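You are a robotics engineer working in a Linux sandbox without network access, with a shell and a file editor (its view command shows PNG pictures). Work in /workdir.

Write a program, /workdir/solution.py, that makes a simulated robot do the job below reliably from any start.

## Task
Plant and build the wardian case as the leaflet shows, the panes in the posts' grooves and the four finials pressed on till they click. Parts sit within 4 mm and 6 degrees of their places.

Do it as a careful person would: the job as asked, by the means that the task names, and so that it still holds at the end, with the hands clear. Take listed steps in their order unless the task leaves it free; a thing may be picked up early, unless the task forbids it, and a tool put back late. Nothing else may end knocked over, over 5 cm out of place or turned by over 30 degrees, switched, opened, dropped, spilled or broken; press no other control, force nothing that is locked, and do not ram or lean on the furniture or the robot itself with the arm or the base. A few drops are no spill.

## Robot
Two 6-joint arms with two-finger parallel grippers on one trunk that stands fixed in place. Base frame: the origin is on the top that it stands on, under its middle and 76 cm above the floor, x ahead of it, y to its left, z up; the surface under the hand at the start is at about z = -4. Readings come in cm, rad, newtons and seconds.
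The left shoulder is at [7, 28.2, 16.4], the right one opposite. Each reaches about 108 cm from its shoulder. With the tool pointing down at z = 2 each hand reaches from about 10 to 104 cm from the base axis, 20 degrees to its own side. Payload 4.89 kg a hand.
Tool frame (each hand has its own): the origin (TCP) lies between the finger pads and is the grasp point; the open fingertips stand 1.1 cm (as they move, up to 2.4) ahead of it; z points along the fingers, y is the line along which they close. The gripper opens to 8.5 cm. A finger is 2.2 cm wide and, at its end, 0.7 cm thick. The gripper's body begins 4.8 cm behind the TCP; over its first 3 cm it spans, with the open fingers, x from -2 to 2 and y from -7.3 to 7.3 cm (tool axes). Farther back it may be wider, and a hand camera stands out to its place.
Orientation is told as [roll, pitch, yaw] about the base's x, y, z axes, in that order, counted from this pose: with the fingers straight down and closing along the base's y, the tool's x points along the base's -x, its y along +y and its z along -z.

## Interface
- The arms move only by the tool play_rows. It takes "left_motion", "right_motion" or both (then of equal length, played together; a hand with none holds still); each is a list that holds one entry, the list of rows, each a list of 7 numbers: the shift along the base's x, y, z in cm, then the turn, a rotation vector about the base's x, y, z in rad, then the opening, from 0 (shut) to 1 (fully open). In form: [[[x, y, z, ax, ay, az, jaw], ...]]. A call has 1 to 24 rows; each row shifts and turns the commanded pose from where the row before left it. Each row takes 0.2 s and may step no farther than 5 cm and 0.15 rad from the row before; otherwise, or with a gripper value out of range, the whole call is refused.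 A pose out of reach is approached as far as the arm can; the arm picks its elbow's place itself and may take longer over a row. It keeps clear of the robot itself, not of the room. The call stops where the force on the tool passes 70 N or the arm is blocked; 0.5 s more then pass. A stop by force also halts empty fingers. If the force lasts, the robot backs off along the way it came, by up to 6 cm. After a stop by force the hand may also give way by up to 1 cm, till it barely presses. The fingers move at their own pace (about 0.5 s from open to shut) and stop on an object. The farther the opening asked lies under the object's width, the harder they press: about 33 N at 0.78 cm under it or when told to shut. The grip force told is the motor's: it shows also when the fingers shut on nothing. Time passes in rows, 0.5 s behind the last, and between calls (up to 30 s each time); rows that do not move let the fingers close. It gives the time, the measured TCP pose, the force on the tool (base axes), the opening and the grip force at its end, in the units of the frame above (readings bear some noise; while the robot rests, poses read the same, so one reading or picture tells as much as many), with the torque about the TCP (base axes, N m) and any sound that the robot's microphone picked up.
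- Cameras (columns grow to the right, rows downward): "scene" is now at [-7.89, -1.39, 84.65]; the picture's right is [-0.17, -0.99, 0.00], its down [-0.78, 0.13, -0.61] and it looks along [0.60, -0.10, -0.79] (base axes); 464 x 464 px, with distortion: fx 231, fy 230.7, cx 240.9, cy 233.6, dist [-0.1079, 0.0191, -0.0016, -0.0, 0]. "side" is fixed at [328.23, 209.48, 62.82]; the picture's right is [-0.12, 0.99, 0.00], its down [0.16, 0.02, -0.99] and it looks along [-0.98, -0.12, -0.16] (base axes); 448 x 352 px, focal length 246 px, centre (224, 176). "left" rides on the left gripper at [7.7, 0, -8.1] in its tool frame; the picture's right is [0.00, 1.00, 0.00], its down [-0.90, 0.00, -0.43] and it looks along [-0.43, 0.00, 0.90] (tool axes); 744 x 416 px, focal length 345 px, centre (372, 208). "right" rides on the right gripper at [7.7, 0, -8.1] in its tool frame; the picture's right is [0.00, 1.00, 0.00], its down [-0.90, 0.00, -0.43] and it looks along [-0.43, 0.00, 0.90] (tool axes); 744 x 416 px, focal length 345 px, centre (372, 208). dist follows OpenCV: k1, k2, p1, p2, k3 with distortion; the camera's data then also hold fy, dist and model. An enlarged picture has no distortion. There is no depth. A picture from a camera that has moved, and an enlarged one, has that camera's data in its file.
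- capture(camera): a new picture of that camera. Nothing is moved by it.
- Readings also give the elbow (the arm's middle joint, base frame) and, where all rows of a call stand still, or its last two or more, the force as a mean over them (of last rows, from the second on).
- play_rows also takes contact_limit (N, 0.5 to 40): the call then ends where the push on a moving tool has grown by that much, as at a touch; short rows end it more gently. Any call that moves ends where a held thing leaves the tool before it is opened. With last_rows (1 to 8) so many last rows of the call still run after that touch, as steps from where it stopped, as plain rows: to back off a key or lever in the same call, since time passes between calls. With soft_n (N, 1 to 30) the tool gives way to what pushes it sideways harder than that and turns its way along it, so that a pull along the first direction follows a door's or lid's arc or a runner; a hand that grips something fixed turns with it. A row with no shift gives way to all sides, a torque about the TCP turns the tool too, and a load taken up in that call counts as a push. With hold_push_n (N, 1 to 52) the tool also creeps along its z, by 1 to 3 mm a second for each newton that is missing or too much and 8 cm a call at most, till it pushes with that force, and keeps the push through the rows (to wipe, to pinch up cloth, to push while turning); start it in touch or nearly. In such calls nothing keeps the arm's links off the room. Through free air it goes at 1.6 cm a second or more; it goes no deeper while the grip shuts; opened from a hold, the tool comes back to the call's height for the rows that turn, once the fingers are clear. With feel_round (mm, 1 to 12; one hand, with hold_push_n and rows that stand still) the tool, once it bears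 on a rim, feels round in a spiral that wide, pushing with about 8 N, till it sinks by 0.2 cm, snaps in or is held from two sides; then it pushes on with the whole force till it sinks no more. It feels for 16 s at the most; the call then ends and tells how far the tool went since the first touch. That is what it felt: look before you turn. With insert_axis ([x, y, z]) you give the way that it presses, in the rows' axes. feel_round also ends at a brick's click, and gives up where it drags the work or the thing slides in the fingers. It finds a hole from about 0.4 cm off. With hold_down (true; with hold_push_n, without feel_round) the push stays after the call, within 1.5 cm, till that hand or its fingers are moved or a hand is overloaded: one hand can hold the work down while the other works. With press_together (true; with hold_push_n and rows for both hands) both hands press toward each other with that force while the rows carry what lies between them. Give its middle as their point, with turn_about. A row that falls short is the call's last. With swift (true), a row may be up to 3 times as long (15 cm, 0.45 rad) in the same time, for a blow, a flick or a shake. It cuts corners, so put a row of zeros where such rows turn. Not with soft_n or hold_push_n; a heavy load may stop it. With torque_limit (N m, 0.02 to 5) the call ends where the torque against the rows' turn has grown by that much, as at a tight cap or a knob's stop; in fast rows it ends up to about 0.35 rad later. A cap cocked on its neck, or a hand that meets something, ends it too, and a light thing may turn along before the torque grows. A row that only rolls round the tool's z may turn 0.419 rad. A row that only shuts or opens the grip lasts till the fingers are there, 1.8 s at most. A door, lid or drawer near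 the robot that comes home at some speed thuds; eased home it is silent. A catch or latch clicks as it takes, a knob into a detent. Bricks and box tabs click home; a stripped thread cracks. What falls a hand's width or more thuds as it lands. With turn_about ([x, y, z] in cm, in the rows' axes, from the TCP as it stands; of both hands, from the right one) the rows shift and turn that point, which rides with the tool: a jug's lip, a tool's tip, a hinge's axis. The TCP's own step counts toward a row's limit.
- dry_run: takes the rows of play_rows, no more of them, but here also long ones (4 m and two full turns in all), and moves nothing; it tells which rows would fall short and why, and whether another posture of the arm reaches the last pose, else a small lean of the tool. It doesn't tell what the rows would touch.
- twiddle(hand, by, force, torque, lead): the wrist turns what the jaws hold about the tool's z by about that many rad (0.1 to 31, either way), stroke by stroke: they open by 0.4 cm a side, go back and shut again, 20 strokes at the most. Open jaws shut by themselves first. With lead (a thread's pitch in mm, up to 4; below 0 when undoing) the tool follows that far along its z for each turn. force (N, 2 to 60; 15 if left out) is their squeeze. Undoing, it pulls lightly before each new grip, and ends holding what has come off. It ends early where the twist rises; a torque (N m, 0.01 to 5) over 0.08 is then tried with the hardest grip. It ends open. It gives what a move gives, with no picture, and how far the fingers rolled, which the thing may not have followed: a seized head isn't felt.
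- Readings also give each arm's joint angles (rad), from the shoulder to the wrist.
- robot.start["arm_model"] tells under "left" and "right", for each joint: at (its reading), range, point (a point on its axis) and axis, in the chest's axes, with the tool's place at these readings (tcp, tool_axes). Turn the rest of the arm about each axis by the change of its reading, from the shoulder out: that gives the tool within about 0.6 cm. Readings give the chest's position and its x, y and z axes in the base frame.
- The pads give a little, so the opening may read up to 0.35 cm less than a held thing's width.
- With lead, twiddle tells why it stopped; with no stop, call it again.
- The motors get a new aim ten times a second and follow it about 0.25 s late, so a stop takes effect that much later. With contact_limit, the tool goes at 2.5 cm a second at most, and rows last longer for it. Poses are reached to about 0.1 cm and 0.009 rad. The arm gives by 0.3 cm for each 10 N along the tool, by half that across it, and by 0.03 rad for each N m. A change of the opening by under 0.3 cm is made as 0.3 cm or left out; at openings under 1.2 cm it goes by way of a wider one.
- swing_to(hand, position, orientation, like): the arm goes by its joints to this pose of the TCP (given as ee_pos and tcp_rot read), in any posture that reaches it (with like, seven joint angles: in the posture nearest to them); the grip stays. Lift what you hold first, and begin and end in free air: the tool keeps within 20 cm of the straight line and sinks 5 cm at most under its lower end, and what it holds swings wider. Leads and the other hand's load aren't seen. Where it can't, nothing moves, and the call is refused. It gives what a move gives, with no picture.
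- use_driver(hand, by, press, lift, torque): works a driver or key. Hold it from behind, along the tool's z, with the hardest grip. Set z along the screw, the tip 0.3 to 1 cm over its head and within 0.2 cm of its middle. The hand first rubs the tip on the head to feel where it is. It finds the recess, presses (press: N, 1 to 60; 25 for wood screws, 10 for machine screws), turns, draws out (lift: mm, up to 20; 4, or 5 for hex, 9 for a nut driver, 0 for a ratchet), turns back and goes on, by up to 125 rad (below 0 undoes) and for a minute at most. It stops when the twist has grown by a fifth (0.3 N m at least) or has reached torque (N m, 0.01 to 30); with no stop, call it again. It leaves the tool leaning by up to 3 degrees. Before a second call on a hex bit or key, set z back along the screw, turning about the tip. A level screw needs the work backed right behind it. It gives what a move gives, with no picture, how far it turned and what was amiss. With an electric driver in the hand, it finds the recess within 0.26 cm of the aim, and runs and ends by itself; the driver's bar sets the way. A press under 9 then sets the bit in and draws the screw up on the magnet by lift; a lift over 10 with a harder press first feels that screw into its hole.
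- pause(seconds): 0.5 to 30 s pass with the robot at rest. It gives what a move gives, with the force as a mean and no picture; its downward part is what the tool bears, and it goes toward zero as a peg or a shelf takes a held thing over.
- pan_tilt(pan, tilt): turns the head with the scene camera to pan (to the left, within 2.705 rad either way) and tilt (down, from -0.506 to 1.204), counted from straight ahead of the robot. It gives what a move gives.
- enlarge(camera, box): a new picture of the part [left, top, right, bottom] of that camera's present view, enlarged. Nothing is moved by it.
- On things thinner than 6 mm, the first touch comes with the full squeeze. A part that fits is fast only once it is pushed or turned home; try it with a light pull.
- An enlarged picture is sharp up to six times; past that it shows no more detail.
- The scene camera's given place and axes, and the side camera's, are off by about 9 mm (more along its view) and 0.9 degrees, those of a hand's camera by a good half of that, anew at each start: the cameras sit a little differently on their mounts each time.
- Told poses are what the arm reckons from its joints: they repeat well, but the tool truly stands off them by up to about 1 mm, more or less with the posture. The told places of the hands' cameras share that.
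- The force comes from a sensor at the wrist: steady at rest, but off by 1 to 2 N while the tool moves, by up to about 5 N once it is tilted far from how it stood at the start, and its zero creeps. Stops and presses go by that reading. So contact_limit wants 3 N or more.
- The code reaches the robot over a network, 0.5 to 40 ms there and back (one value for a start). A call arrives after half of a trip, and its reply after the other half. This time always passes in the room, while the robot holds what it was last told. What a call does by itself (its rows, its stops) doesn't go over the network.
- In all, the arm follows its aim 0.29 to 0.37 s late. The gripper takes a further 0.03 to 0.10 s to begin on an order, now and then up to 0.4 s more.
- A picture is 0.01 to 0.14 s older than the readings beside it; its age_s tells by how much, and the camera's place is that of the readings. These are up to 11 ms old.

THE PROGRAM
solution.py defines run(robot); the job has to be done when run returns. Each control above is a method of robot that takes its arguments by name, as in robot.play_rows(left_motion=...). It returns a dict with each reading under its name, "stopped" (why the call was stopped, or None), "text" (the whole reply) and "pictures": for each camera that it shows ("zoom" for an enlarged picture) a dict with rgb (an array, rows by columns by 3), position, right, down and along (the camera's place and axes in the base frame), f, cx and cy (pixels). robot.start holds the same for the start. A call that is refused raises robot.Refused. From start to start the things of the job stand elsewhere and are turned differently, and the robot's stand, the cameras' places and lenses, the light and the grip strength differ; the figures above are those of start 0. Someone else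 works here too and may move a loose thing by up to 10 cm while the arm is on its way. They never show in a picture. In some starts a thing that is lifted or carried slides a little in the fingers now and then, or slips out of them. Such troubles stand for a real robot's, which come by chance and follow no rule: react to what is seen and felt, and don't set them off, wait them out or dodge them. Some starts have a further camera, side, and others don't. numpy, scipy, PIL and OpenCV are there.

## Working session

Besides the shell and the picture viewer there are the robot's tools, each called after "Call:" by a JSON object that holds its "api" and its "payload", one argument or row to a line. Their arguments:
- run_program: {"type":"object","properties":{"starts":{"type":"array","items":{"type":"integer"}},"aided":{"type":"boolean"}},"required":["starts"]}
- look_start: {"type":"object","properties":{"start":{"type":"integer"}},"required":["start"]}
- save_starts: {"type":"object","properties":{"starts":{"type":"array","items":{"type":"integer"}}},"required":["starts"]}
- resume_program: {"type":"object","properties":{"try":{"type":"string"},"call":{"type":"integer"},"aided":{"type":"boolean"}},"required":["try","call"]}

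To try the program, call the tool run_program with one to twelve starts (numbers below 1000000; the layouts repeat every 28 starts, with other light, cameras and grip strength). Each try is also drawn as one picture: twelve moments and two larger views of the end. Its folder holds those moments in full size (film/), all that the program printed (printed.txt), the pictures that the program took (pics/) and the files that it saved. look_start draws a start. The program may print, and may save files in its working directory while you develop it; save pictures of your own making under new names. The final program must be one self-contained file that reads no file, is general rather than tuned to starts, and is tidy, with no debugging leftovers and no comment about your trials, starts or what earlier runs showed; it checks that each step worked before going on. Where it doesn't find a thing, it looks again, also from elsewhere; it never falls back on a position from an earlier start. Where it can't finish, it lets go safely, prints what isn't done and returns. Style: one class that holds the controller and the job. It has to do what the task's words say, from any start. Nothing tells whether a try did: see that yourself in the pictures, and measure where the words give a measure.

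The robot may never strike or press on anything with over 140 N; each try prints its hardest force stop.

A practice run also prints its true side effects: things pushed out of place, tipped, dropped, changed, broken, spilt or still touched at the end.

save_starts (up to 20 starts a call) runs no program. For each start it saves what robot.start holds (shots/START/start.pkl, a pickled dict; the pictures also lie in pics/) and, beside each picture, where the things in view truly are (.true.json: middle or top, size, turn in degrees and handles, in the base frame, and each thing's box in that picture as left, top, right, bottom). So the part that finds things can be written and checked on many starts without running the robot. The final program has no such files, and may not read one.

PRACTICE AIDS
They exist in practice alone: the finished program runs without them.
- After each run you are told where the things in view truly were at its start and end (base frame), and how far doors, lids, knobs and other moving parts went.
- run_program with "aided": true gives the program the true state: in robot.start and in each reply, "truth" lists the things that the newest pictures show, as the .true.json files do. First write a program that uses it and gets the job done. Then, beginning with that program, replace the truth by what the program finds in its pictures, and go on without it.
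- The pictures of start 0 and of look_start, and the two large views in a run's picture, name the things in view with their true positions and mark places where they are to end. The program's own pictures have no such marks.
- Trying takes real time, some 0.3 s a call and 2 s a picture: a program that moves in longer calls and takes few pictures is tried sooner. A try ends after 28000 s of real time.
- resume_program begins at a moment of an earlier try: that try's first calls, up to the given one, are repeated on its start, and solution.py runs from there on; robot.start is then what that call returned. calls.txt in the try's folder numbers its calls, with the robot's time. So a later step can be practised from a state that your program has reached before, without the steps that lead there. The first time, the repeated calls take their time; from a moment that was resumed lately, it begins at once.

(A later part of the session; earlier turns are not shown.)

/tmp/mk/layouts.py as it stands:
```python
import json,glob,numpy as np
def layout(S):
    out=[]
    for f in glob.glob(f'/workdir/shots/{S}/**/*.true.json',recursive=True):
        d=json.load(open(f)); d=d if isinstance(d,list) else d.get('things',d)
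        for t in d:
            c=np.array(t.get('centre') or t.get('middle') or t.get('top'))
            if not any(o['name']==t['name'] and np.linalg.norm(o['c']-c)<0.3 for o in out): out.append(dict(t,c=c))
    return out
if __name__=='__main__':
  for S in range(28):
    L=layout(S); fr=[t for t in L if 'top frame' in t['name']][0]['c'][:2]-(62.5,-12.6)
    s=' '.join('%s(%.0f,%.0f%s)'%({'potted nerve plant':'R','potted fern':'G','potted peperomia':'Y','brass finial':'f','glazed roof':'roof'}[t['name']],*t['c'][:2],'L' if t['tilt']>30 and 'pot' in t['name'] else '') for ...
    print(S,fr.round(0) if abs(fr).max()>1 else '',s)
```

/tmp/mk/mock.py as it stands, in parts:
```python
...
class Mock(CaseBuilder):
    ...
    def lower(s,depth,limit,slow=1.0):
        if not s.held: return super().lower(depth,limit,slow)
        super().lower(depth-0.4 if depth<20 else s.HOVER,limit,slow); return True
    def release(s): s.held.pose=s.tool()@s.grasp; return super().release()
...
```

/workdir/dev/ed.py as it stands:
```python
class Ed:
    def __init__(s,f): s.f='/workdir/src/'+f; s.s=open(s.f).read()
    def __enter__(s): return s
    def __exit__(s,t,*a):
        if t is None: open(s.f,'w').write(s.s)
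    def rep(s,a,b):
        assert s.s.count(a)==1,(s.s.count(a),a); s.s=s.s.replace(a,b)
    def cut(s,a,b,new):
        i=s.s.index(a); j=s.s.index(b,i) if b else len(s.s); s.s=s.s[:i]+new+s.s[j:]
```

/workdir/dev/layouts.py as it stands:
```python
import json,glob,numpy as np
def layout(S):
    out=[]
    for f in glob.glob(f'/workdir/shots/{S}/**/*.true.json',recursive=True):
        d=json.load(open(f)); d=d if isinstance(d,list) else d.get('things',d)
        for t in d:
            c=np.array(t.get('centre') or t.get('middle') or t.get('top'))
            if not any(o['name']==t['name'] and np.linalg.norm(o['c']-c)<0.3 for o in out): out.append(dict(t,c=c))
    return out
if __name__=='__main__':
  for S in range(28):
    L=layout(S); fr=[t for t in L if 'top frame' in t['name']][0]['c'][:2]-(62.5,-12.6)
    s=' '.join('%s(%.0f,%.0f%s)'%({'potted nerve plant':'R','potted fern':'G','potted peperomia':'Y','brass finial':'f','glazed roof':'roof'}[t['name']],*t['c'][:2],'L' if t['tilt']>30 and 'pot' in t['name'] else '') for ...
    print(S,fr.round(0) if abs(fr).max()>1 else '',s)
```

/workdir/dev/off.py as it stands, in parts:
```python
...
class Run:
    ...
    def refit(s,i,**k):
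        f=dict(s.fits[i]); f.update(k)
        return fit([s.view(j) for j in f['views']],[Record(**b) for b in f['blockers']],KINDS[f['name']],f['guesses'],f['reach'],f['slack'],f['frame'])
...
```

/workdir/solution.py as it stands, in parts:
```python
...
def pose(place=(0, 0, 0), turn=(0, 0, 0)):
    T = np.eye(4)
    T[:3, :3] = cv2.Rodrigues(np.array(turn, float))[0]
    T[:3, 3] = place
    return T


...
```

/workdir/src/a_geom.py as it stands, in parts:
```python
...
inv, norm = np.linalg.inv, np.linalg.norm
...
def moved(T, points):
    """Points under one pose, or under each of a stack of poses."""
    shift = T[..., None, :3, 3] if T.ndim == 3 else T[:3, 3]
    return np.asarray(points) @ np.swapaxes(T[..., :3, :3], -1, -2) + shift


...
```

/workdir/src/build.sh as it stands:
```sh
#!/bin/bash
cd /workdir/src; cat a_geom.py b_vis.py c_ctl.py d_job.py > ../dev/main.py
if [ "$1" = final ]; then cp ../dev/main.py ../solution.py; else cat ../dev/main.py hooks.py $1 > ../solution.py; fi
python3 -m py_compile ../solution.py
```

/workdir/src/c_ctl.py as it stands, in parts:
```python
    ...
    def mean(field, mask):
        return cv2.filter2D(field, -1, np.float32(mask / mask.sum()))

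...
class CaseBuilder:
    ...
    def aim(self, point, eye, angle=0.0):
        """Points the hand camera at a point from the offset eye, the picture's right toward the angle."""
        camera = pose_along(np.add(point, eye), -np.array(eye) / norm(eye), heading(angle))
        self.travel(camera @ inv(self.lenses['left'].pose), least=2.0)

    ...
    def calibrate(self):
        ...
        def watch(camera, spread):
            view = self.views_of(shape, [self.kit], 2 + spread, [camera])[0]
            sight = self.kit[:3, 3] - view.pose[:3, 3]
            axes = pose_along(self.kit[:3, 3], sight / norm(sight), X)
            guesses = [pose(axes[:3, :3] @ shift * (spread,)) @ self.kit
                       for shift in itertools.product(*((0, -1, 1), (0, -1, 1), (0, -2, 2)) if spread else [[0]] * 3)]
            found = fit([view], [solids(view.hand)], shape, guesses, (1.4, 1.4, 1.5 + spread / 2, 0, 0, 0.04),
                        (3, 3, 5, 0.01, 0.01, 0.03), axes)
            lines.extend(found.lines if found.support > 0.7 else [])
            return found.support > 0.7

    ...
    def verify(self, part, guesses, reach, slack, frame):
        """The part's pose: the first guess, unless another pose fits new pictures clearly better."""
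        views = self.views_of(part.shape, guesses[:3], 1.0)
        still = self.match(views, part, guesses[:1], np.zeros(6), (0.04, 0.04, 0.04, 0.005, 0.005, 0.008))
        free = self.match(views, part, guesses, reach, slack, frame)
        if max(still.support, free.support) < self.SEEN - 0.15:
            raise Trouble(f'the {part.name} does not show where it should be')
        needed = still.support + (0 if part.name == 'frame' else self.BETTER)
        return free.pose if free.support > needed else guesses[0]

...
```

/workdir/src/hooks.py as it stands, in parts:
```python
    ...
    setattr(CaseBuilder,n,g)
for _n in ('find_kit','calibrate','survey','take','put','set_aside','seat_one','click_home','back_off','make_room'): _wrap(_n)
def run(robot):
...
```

View /tmp/a.png

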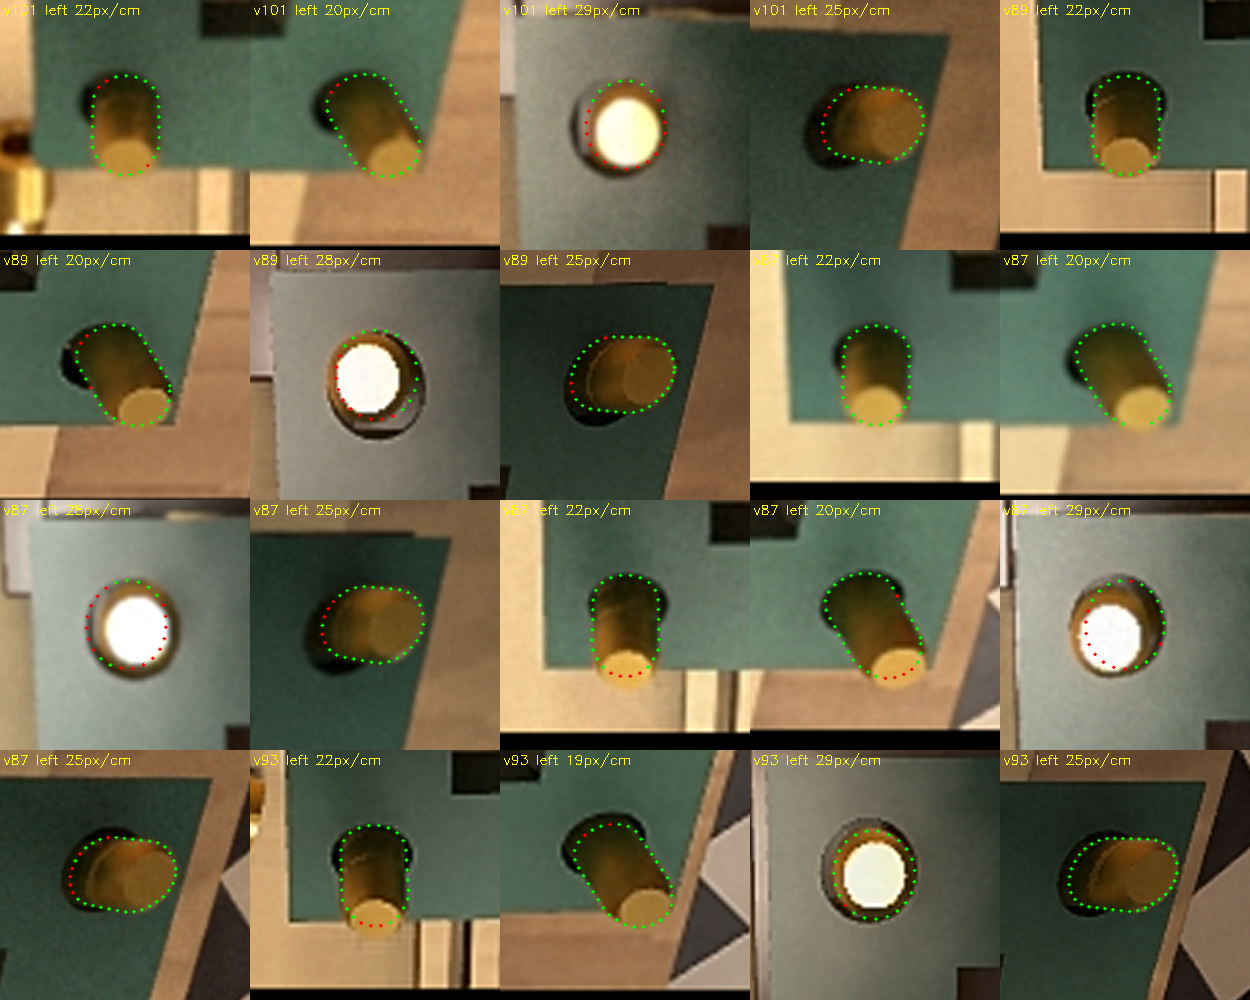

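```bash
cd /workdir/dev; export OMP_NUM_THREADS=1 OPENBLAS_NUM_THREADS=1; cat > t11.py <<'E'
from off import *
import multiprocessing as mp,os
H={'post':5.85,'long pane':4.2,'short pane':4.2,'frame':0.4,'roof':3.2,'finial':1.35}
def job(rn):
    R=Run(rn); out=[]
    for i,f in enumerate(R.fits):
        if f['caller']=='held' and np.any(f['reach']) and f['name'] in sys.argv[1].split(','):
            n=f['name']
            across, twist = (0.005, 0.001) if n == 'post' or 'pane' in n else (0.05, 0.08)
            sag, pivot = 0.08 if n == 'frame' else across / 5, 0.28 if n == 'finial' else 0.15
            r=R.refit(i,reach=(0.3, across, 0.6, sag, pivot, twist),slack=(0.2, across, 1, sag, pivot / 2, twist))
            still=R.fits[i-1]['support']; use=r.support>still+0.06
            T=r.pose if use else f['guesses'][0]
            t=f['truth']
            if not t: continue
            e=moved(T,Z*H[n])-t['centre']-R.log['off']; tilt=math.degrees(math.acos(min(1,T[2,2])))
            out.append((rn,i,n,still,r.support,use,e,tilt,t['tilt'],f['support']))
        R.cache={}
    return out
if __name__=='__main__':
    runs=sorted(d for d in os.listdir('../runs') if d.startswith('021_start') and os.path.isdir('../runs/'+d))
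    A=[]
    with mp.Pool(2) as p:
        for o in p.imap(job,runs): A+=o
    for a in A:
        if a[5] or norm(a[6])>0.2 or abs(a[7]-a[8])>2.5 and norm(a[6])<3: print('%s #%d %s still %.2f new %.2f use %d err %s tilt %.1f true %.1f old %.2f'%a)
    print(len(A))
E
time python3 t11.py "long pane,short pane,post"
```

```text
021_start1 #111 long pane still 0.31 new 0.77 use 1 err [ 0.01  0.03 -0.05] tilt 0.3 true 0.0 old 0.77
021_start1 #117 short pane still 0.78 new 0.87 use 1 err [ 0.01 -0.    0.01] tilt 0.2 true 0.0 old 0.88
021_start10 #73 post still 0.66 new 0.73 use 1 err [ 0.1  -0.05  0.03] tilt 0.7 true 1.0 old 0.68
021_start10 #85 post still 0.62 new 0.65 use 0 err [ 0.02 -0.2   0.11] tilt 0.5 true 1.0 old 0.68
021_start10 #119 short pane still 0.77 new 0.88 use 1 err [ 0.12  0.01 -0.21] tilt 0.6 true 0.0 old 0.85
021_start12 #111 long pane still 0.80 new 0.83 use 0 err [0.02 0.21 0.06] tilt 0.2 true 0.0 old 0.84
021_start12 #123 short pane still 0.79 new 0.91 use 1 err [ 0.03 -0.03 -0.23] tilt 0.2 true 0.0 old 0.92
021_start13 #103 post still 0.70 new 0.65 use 0 err [-0.16 -0.11  0.16] tilt 0.2 true 0.0 old 0.75
021_start13 #115 long pane still 0.36 new 0.76 use 1 err [-0.01  0.06 -0.  ] tilt 2.7 true 3.0 old 0.87
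021_start13 #121 short pane still 0.54 new 0.82 use 1 err [-0.09 -0.03  0.03] tilt 0.6 true 0.0 old 0.92
021_start13 #127 short pane still 0.87 new 0.77 use 0 err [-0.13  0.18 -0.05] tilt 0.3 true 0.0 old 0.88
021_start14 #122 long pane still 0.26 new 0.44 use 1 err [ 0.13 -0.14 -0.96] tilt 0.1 true 0.0 old 0.68
021_start14 #128 long pane still 0.49 new 0.60 use 1 err [ 0.08 -0.04 -0.83] tilt 0.2 true 0.0 old 0.68
021_start14 #140 short pane still 0.52 new 0.63 use 1 err [ 0.13 -0.02 -1.24] tilt 0.2 true 1.0 old 0.70
021_start14 #146 short pane still 0.45 new 0.41 use 0 err [ 0.1   0.1  -0.49] tilt 0.3 true 1.0 old 0.66
021_start14 #152 short pane still 0.53 new 0.53 use 0 err [ 0.08  0.03 -0.43] tilt 0.3 true 0.0 old 0.68
021_start14 #158 short pane still 0.54 new 0.62 use 1 err [ 0.08 -0.05 -1.71] tilt 0.5 true 1.0 old 0.71
021_start14 #164 short pane still 0.53 new 0.63 use 1 err [ 0.16 -0.02 -1.33] tilt 0.1 true 0.0 old 0.69
021_start14 #170 short pane still 0.53 new 0.65 use 1 err [ 0.14 -0.05 -1.6 ] tilt 1.0 true 1.0 old 0.69
021_start14 #176 short pane still 0.54 new 0.60 use 0 err [ 0.13  0.06 -0.48] tilt 0.5 true 0.0 old 0.70
021_start14 #182 short pane still 0.28 new 0.42 use 1 err [ 0.23  0.   -1.7 ] tilt 0.5 true 1.0 old 0.66
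021_start14 #218 short pane still 0.51 new 0.60 use 1 err [ 0.18 -0.04 -1.66] tilt 0.4 true 0.0 old 0.73
021_start15 #98 post still 0.49 new 0.60 use 1 err [-0.11  0.04  0.03] tilt 0.4 true 0.0 old 0.59
021_start15 #116 long pane still 0.30 new 0.63 use 1 err [ 0.03  0.   -0.1 ] tilt 4.1 true 4.0 old 0.79
021_start15 #122 short pane still 0.55 new 0.72 use 1 err [0.06 0.02 0.  ] tilt 0.5 true 1.0 old 0.82
021_start15 #140 short pane still 0.80 new 0.77 use 0 err [ 0.2  -0.03 -0.09] tilt 0.3 true 2.0 old 0.89
021_start15 #142 short pane still 0.61 new 0.61 use 0 err [ 0.17 -0.   -0.15] tilt 0.3 true 1.0 old 0.81
021_start15 #144 short pane still 0.75 new 0.73 use 0 err [ 0.24  0.06 -0.08] tilt 0.3 true 0.0 old 0.83
021_start15 #166 short pane still 0.27 new 0.25 use 0 err [0.18 0.38 2.23] tilt 0.2 true 18.0 old 0.39
021_start15 #168 short pane still 0.39 new 0.50 use 1 err [-0.1  -0.28 -0.26] tilt 4.1 true 12.0 old 0.51
021_start15 #170 short pane still 0.37 new 0.44 use 1 err [ 0.35  0.06 -0.27] tilt 2.0 true 3.0 old 0.71
021_start16 #191 post still 0.63 new 0.71 use 1 err [0.06 0.08 0.02] tilt 0.2 true 0.0 old 0.72
021_start16 #199 post still 0.57 new 0.51 use 0 err [-0.08  0.09  0.23] tilt 0.4 true 2.0 old 0.57
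021_start16 #211 post still 0.64 new 0.60 use 0 err [0.08 0.27 0.1 ] tilt 0.1 true 0.0 old 0.75
021_start17 #107 long pane still 0.87 new 0.84 use 0 err [-0.02  0.07  0.19] tilt 0.2 true 0.0 old 0.89
021_start17 #119 short pane still 0.85 new 0.79 use 0 err [ 0.12 -0.19 -0.01] tilt 0.1 true 0.0 old 0.88
021_start18 #241 long pane still 0.42 new 0.65 use 1 err [ 0.02 -0.03 -0.14] tilt 0.9 true 1.0 old 0.84
021_start26 #93 post still 0.65 new 0.73 use 1 err [0.06 0.04 0.04] tilt 0.6 true 0.0 old 0.73
021_start4 #86 post still 0.39 new 0.61 use 1 err [ 0.13 -0.13 -0.04] tilt 2.0 true 1.0 old 0.61
021_start4 #88 post still 0.59 new 0.64 use 0 err [ 0.03 -0.05 -0.05] tilt 0.5 true 3.0 old 0.64
021_start4 #90 post still 0.58 new 0.57 use 0 err [-0.01 -0.11 -0.03] tilt 0.2 true 3.0 old 0.58
021_start4 #92 post still 0.63 new 0.64 use 0 err [-0.05  0.02 -0.04] tilt 0.3 true 3.0 old 0.65
021_start4 #94 post still 0.61 new 0.60 use 0 err [ 0.06 -0.14 -0.05] tilt 0.3 true 3.0 old 0.61
021_start4 #122 long pane still 0.35 new 0.77 use 1 err [0.11 0.06 0.03] tilt 4.2 true 4.0 old 0.83
021_start7 #88 post still 0.60 new 0.73 use 1 err [-0.13 -0.09  0.24] tilt 1.2 true 0.0 old 0.74
021_start7 #106 long pane still 0.87 new 0.76 use 0 err [-0.02 -0.14  0.15] tilt 0.4 true 0.0 old 0.92
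021_start7 #112 long pane still 0.65 new 0.64 use 0 err [-0.14  0.17 -0.01] tilt 0.2 true 1.0 old 0.80
128
real	1m4.473s
user	1m26.695s
sys	0m0.703s
```

```bash
cd /workdir/dev; export OMP_NUM_THREADS=1 OPENBLAS_NUM_THREADS=1; time python3 t11.py "finial"
```

```text
021_start1 #135 finial still 0.57 new 0.72 use 1 err [-5.25 -4.9  17.22] tilt 0.4 true 90.0 old 0.71
021_start1 #143 finial still 0.55 new 0.57 use 0 err [ 0.11  0.06 -0.17] tilt 0.5 true 1.0 old 0.56
021_start1 #147 finial still 0.53 new 0.62 use 1 err [ 0.29  0.03 -0.5 ] tilt 3.9 true 0.0 old 0.61
021_start1 #149 finial still 0.41 new 0.67 use 1 err [ 0.07  0.06 -0.05] tilt 4.7 true 1.0 old 0.66
021_start1 #151 finial still 0.69 new 0.69 use 0 err [-0.01  0.01 -0.  ] tilt 0.1 true 3.0 old 0.69
021_start1 #153 finial still 0.53 new 0.61 use 1 err [-0.02 -0.06  0.01] tilt 0.3 true 3.0 old 0.60
021_start1 #155 finial still 0.63 new 0.62 use 0 err [-0.02 -0.07 -0.07] tilt 0.1 true 3.0 old 0.62
021_start1 #157 finial still 0.70 new 0.70 use 0 err [-0.02 -0.07 -0.06] tilt 0.4 true 3.0 old 0.69
021_start1 #159 finial still 0.66 new 0.67 use 0 err [ 0.06 -0.05 -0.08] tilt 0.3 true 3.0 old 0.67
021_start1 #161 finial still 0.68 new 0.67 use 0 err [ 0.04 -0.06 -0.05] tilt 0.4 true 3.0 old 0.68
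021_start1 #163 finial still 0.65 new 0.67 use 0 err [ 0.05 -0.09  0.01] tilt 0.5 true 3.0 old 0.67
021_start1 #198 finial still 0.50 new 0.71 use 1 err [ 0.07  0.03 -0.05] tilt 7.3 true 0.0 old 0.71
021_start10 #131 finial still 0.65 new 0.78 use 1 err [ 0.05 -0.06  0.06] tilt 1.6 true 1.0 old 0.78
021_start10 #147 finial still 0.62 new 0.63 use 0 err [-0.11  9.09  4.94] tilt 0.3 true 0.0 old 0.63
021_start10 #163 finial still 0.67 new 0.70 use 0 err [ 0.16 -0.11 -0.1 ] tilt 0.4 true 2.0 old 0.69
021_start12 #168 finial still 0.63 new 0.74 use 1 err [ 0.03 -0.02 -0.05] tilt 6.1 true 1.0 old 0.72
021_start13 #141 finial still 0.61 new 0.78 use 1 err [-0.   -0.02  0.06] tilt 2.3 true 0.0 old 0.77
021_start13 #143 finial still 0.61 new 0.74 use 1 err [-0.11  0.01  0.05] tilt 1.3 true 1.0 old 0.73
021_start13 #149 finial still 0.51 new 0.71 use 1 err [ 0.1   0.01 -0.03] tilt 4.7 true 0.0 old 0.71
021_start13 #151 finial still 0.67 new 0.71 use 0 err [-0.08 -0.12 -0.01] tilt 0.2 true 3.0 old 0.71
021_start13 #155 finial still 0.70 new 0.73 use 0 err [-0.12 -0.11  0.11] tilt 0.4 true 5.0 old 0.73
021_start13 #157 finial still 0.73 new 0.76 use 0 err [0.07 0.07 0.03] tilt 0.4 true 5.0 old 0.75
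021_start13 #159 finial still 0.52 new 0.69 use 1 err [-0.03  0.02 -0.02] tilt 3.7 true 5.0 old 0.70
021_start13 #161 finial still 0.68 new 0.75 use 1 err [ 0.11 -0.   -0.02] tilt 2.5 true 3.0 old 0.75
021_start13 #195 finial still 0.72 new 0.79 use 1 err [-0.09 -0.01  0.11] tilt 2.6 true 2.0 old 0.79
021_start13 #201 finial still 0.55 new 0.81 use 1 err [-0.01 -0.05  0.03] tilt 1.9 true 3.0 old 0.81
021_start13 #234 finial still 0.59 new 0.70 use 1 err [-0.06  0.02  0.04] tilt 1.9 true 1.0 old 0.70
021_start13 #240 finial still 0.76 new 0.84 use 1 err [ 0.   -0.01 -0.02] tilt 2.9 true 3.0 old 0.84
021_start13 #248 finial still 0.50 new 0.71 use 1 err [ 0.25 -9.24  4.82] tilt 3.0 true 0.0 old 0.71
021_start15 #238 finial still 0.59 new 0.68 use 1 err [ 0.05 -0.02  0.01] tilt 0.5 true 2.0 old 0.68
021_start15 #246 finial still 0.58 new 0.63 use 0 err [0.01 0.07 0.03] tilt 0.2 true 4.0 old 0.62
021_start15 #252 finial still 0.48 new 0.59 use 1 err [0.05 0.05 0.05] tilt 5.9 true 3.0 old 0.59
021_start15 #254 finial still 0.39 new 0.67 use 1 err [ 0.04 -0.03 -0.02] tilt 1.2 true 3.0 old 0.67
021_start15 #264 finial still 0.63 new 0.73 use 1 err [13.15 -0.14  1.16] tilt 1.3 true 2.0 old 0.73
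021_start15 #278 finial still 0.70 new 0.83 use 1 err [ 0.01 -0.01 -0.02] tilt 0.3 true 1.0 old 0.83
021_start15 #306 finial still 0.70 new 0.68 use 0 err [13.34 -0.03  1.01] tilt 0.1 true 2.0 old 0.69
021_start15 #310 finial still 0.66 new 0.66 use 0 err [13.22 -0.15  0.95] tilt 0.1 true 2.0 old 0.67
021_start15 #314 finial still 0.70 new 0.70 use 0 err [13.44 -0.14  0.96] tilt 0.1 true 2.0 old 0.70
021_start15 #318 finial still 0.70 new 0.70 use 0 err [13.17 -0.11  0.89] tilt 0.4 true 2.0 old 0.70
021_start15 #322 finial still 0.69 new 0.70 use 0 err [13.3   0.04  0.95] tilt 0.1 true 2.0 old 0.70
021_start15 #326 finial still 0.69 new 0.67 use 0 err [13.37 -0.21  0.9 ] tilt 0.1 true 2.0 old 0.67
021_start15 #347 finial still 0.76 new 0.83 use 1 err [-0.06 -0.08  0.07] tilt 0.7 true 1.0 old 0.82
021_start15 #375 finial still 0.71 new 0.74 use 0 err [ 0.17  0.14 -0.1 ] tilt 0.0 true 0.0 old 0.74
021_start15 #377 finial still 0.58 new 0.69 use 1 err [13.16 -0.18  1.07] tilt 0.6 true 2.0 old 0.70
021_start16 #247 finial still 0.59 new 0.69 use 1 err [-0.38 -5.   17.49] tilt 0.9 true 90.0 old 0.69
021_start16 #253 finial still 0.44 new 0.65 use 1 err [ 0.05 -0.01 -0.01] tilt 1.8 true 2.0 old 0.64
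021_start16 #269 finial still 0.69 new 0.75 use 1 err [-0.01  0.06 -0.07] tilt 2.3 true 2.0 old 0.75
021_start16 #284 finial still 0.51 new 0.61 use 1 err [ 0.08  0.06 -0.1 ] tilt 0.2 true 1.0 old 0.61
021_start16 #319 finial still 0.71 new 0.77 use 0 err [-0.05  0.15  0.13] tilt 0.1 true 0.0 old 0.77
021_start17 #168 finial still 0.69 new 0.80 use 1 err [0.01 0.01 0.  ] tilt 1.2 true 2.0 old 0.80
021_start17 #170 finial still 0.77 new 0.83 use 1 err [ 0.01 -0.04 -0.02] tilt 0.6 true 1.0 old 0.83
021_start17 #172 finial still 0.74 new 0.80 use 1 err [ 0.06 -0.08 -0.06] tilt 1.1 true 1.0 old 0.80
021_start18 #266 finial still 0.57 new 0.72 use 1 err [ 0.03  0.07 -0.06] tilt 0.2 true 2.0 old 0.72
021_start18 #272 finial still 0.46 new 0.66 use 1 err [-0.02  0.03 -0.07] tilt 0.7 true 0.0 old 0.66
021_start18 #282 finial still 0.67 new 0.68 use 0 err [-0.02  9.15  4.92] tilt 0.1 true 0.0 old 0.68
021_start26 #135 finial still 0.74 new 0.80 use 0 err [20.91 16.62 17.34] tilt 0.2 true 90.0 old 0.80
021_start26 #137 finial still 0.74 new 0.75 use 0 err [20.9  16.59 13.41] tilt 0.2 true 90.0 old 0.75
021_start26 #139 finial still 0.81 new 0.80 use 0 err [20.92 16.64 19.44] tilt 0.1 true 90.0 old 0.80
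021_start26 #141 finial still 0.72 new 0.73 use 0 err [20.87 16.53 13.41] tilt 0.0 true 90.0 old 0.73
021_start26 #143 finial still 0.78 new 0.82 use 0 err [20.89 16.64 19.35] tilt 0.0 true 90.0 old 0.81
021_start26 #145 finial still 0.73 new 0.73 use 0 err [21.1  16.63 13.41] tilt 0.0 true 90.0 old 0.73
021_start26 #147 finial still 0.81 new 0.82 use 0 err [20.84 16.57 19.35] tilt 0.0 true 90.0 old 0.82
021_start26 #153 finial still 0.51 new 0.64 use 1 err [ 0.06  0.04 -0.07] tilt 1.0 true 0.0 old 0.65
021_start26 #165 finial still 0.55 new 0.64 use 1 err [-0.03  0.03 -0.08] tilt 1.5 true 2.0 old 0.64
021_start26 #171 finial still 0.64 new 0.82 use 1 err [ 0.01  0.04 -0.05] tilt 3.5 true 2.0 old 0.81
021_start26 #173 finial still 0.72 new 0.76 use 0 err [-0.03  0.03 -0.01] tilt 0.5 true 5.0 old 0.76
021_start4 #146 finial still 0.49 new 0.68 use 1 err [-0.02 -0.02  0.08] tilt 2.2 true 3.0 old 0.68
021_start4 #171 finial still 0.49 new 0.65 use 1 err [-0.   -0.04  0.04] tilt 2.2 true 2.0 old 0.66
021_start4 #175 finial still 0.65 new 0.70 use 0 err [0.18 0.08 0.08] tilt 0.3 true 2.0 old 0.69
021_start4 #177 finial still 0.32 new 0.66 use 1 err [-0.02 -0.01  0.06] tilt 4.6 true 3.0 old 0.63
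021_start4 #185 finial still 0.62 new 0.71 use 1 err [-0.02 -0.05  0.04] tilt 9.0 true 14.0 old 0.70
021_start4 #187 finial still 0.62 new 0.72 use 1 err [ 0.08 -0.08 -0.06] tilt 7.9 true 12.0 old 0.70
021_start4 #204 finial still 0.60 new 0.81 use 1 err [0.05 0.06 0.04] tilt 9.6 true 10.0 old 0.76
021_start4 #220 finial still 0.40 new 0.64 use 1 err [-0.03  0.01  0.  ] tilt 3.1 true 2.0 old 0.64
021_start4 #222 finial still 0.54 new 0.59 use 0 err [ 0.02 -0.2   0.04] tilt 0.3 true 1.0 old 0.60
021_start4 #230 finial still 0.55 new 0.67 use 1 err [ 0.01 -9.29  9.11] tilt 2.2 true 0.0 old 0.67
021_start4 #232 finial still 0.64 new 0.68 use 0 err [-0.04 -9.34  0.97] tilt 0.2 true 0.0 old 0.67
021_start4 #234 finial still 0.66 new 0.66 use 0 err [ 0.04 -9.43  8.99] tilt 0.2 true 0.0 old 0.65
021_start7 #138 finial still 0.53 new 0.69 use 1 err [-0.13  0.05 -0.03] tilt 2.6 true 0.0 old 0.69
150
real	0m36.251s
user	0m47.870s
sys	0m0.750s
```

```bash
cd /workdir/dev; export OMP_NUM_THREADS=1 OPENBLAS_NUM_THREADS=1; python3 - <<'E'
from off import *
import os
# seated panes seen in later oblique views
for rn in sorted(d for d in os.listdir('../runs') if d.startswith(('021_start','020_start')) and os.path.isdir('../runs/'+d)):
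    R=Run(rn)
    surveys=[i for i,f in enumerate(R.fits) if f['caller']=='candidate' and 'pane' in f['name'] and norm(f['pose'][:2,3]-R.kit[:2,3])<9]
    if surveys: print(rn,[(i,R.fits[i]['name'][:1],round(R.fits[i]['support'],2),R.fits[i]['views']) for i in surveys])
E
```

```text
021_start14 [(188, 's', np.float64(0.1), [149, 148]), (189, 's', 0.0, []), (198, 's', np.float64(0.1), [149, 148]), (199, 's', np.float64(0.14), [150]), (208, 's', np.float64(0.1), [155, 149, 148]), (209, 's', np.float64(0.03), [150, 154, 157]), (224, 's', np.float64(0.11), [168, 167]), (225, 's', 0.0, []), (234, 's', np.float64(0.11), [168, 167]), (235, 's', np.float64(0.35), [169]), (244, 's', np.float64(0.1), [174, 168, 167]), (245, 's', np.float64(0.38), [169, 173, 176]), (254, 's', np.float64(0.09), [182, 181, 180]), (255, 's', np.float64(0.44), [182]), (264, 's', np.float64(0.09), [182, 181, 180]), (265, 's', np.float64(0.26), [182, 183]), (274, 's', np.float64(0.09), [188, 182, 181]), (275, 's', np.float64(0.3), [182, 183, 187]), (284, 's', np.float64(0.08), [196, 195, 194]), (285, 's', np.float64(0.42), [196]), (294, 's', np.float64(0.08), [196, 195, 194]), (295, 's', np.float64(0.28), [196, 197]), (304, 's', np.float64(0.09), [202, 196, 195]), (305, 's', np.float64(0.27), [196, 197, 201]), (314, 's', np.float64(0.08), [210, 209, 208]), (315, 's', np.float64(0.42), [210]), (324, 's', np.float64(0.08), [210, 209, 208]), (325, 's', np.float64(0.24), [210, 211]), (334, 's', np.float64(0.09), [216, 210, 209]), (335, 's', np.float64(0.28), [210, 211, 215]), (344, 's', np.float64(0.08), [224, 223, 222]), (345, 's', np.float64(0.42), [224]), (354, 's', np.float64(0.08), [224, 223, 222]), (355, 's', np.float64(0.26), [224, 225]), (364, 's', np.float64(0.09), [230, 224, 223]), (365, 's', np.float64(0.28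), [224, 225, 229])]
021_start15 [(148, 's', 0.0, [])]
```

```bash
cd /workdir/dev; export OMP_NUM_THREADS=1 OPENBLAS_NUM_THREADS=1; python3 - <<'E'
import re
s=open('t11.py').read()
s=s.replace("out.append((rn,i,n,still,r.support,use,e,tilt,t['tilt'],f['support']))","out.append((rn,i,n,still,r.support,use,e,moved(r.pose,Z*H[n])-t['centre']-R.log['off'],moved(f['guesses'][0],Z*H[n])-t['centre']-R.log['off']))")
s=s[:s.index("    for a in A:")]+"""    A=[a for a in A if norm(a[7])<1]
    for lo,hi in ((-1,0),(0,0.03),(0.03,0.06),(0.06,1)):
        B=[a for a in A if lo<a[4]-a[3]<=hi]
        if B: print(lo,hi,len(B),'free',np.sqrt(np.mean([a[7]**2 for a in B],0)).round(3).tolist(),'still',np.sqrt(np.mean([a[8]**2 for a in B],0)).round(3).tolist())
"""
open('t12.py','w').write(s)
s=open('mock.py').read()
s=s.replace("""        super().lower(depth-0.4 if depth<20 else s.HOVER,limit,slow); return True""","""        if sys._getframe(1).f_code.co_name=='feel_in' and limit!=6: return super().lower(depth,limit,slow)
        super().lower(depth-0.4 if depth<20 else s.HOVER,limit,slow); return True
    def sight_pins(s,seats): s.aim(moved(s.kit, (0, 0, 10)), (0, 3, 22)); return seats""")
open('mock.py','w').write(s)
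E
python3 t12.py finial; python3 t12.py "long pane,short pane"; python3 t12.py post; time python3 mock.py "[0,15,18,19]" "[0]" check
```

```text
-1 0 10 free [0.053, 0.036, 0.048] still [0.051, 0.063, 0.065]
0 0.03 43 free [0.051, 0.045, 0.05] still [0.08, 0.07, 0.073]
0.03 0.06 35 free [0.06, 0.045, 0.055] still [0.084, 0.09, 0.09]
0.06 1 39 free [0.072, 0.042, 0.095] still [0.122, 0.092, 0.157]
-1 0 36 free [0.107, 0.041, 0.113] still [0.107, 0.092, 0.077]
0 0.03 6 free [0.101, 0.037, 0.152] still [0.098, 0.116, 0.068]
0.03 0.06 1 free [0.085, 0.006, 0.04] still [0.086, 0.094, 0.134]
0.06 1 14 free [0.117, 0.092, 0.367] still [0.118, 0.16, 0.778]
-1 0 34 free [0.093, 0.065, 0.104] still [0.065, 0.098, 0.076]
0 0.03 13 free [0.096, 0.077, 0.146] still [0.055, 0.082, 0.078]
0.03 0.06 7 free [0.048, 0.077, 0.103] still [0.07, 0.123, 0.053]
0.06 1 6 free [0.105, 0.079, 0.101] still [0.074, 0.12, 0.335]
0/0 ok t727 cpu24 w2.8 aside finial(63,14) aside green pot(22,12)
15/0 ok t787 cpu26 aside red pot(21,2) aside finial(41,-14) w2.0 aside finial(50,3) aside finial(65,16)
18/0 ok t769 cpu25 w2.7 aside finial(20,5) aside finial(46,-8) w2.5 aside finial(68,16)
19/0 ok t675 cpu22 w2.7 aside finial(35,-16)
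0 of 4 failed
real	1m2.632s
user	1m37.100s
sys	0m1.572s
```

```bash
cd /workdir/dev; cat > e10.py <<'E'
from ed import Ed
with Ed('c_ctl.py') as e:
    e.rep("(0 if part.name == 'frame' else self.BETTER)","(0 if part.name in ('frame', 'finial') else self.BETTER)")
    e.rep("""            guesses = [pose(axes[:3, :3] @ shift * (spread,)) @ self.kit
                       for shift in itertools.product(*((0, -1, 1), (0, -1, 1), (0, -2, 2)) if spread else [[0]] * 3)]
""","""            shifts = itertools.product((0, -1, 1), (0, -1, 1), (0, -2, 2)) if spread else [(0, 0, 0)]
            guesses = [pose(spread * axes[:3, :3] @ shift) @ self.kit for shift in shifts]
""")
with Ed('hooks.py') as e:
    e.rep("'back_off','make_room')","'back_off','make_room','sight_pins','feel_in')")
E
python3 e10.py; ../src/build.sh; cp ../solution.py sol024.py; export OMP_NUM_THREADS=1 OPENBLAS_NUM_THREADS=1; (python3 mock.py "range(28)" "[0,3,4]" q check > /tmp/mock24.txt 2>&1 &)
```

```text
(no output)
```

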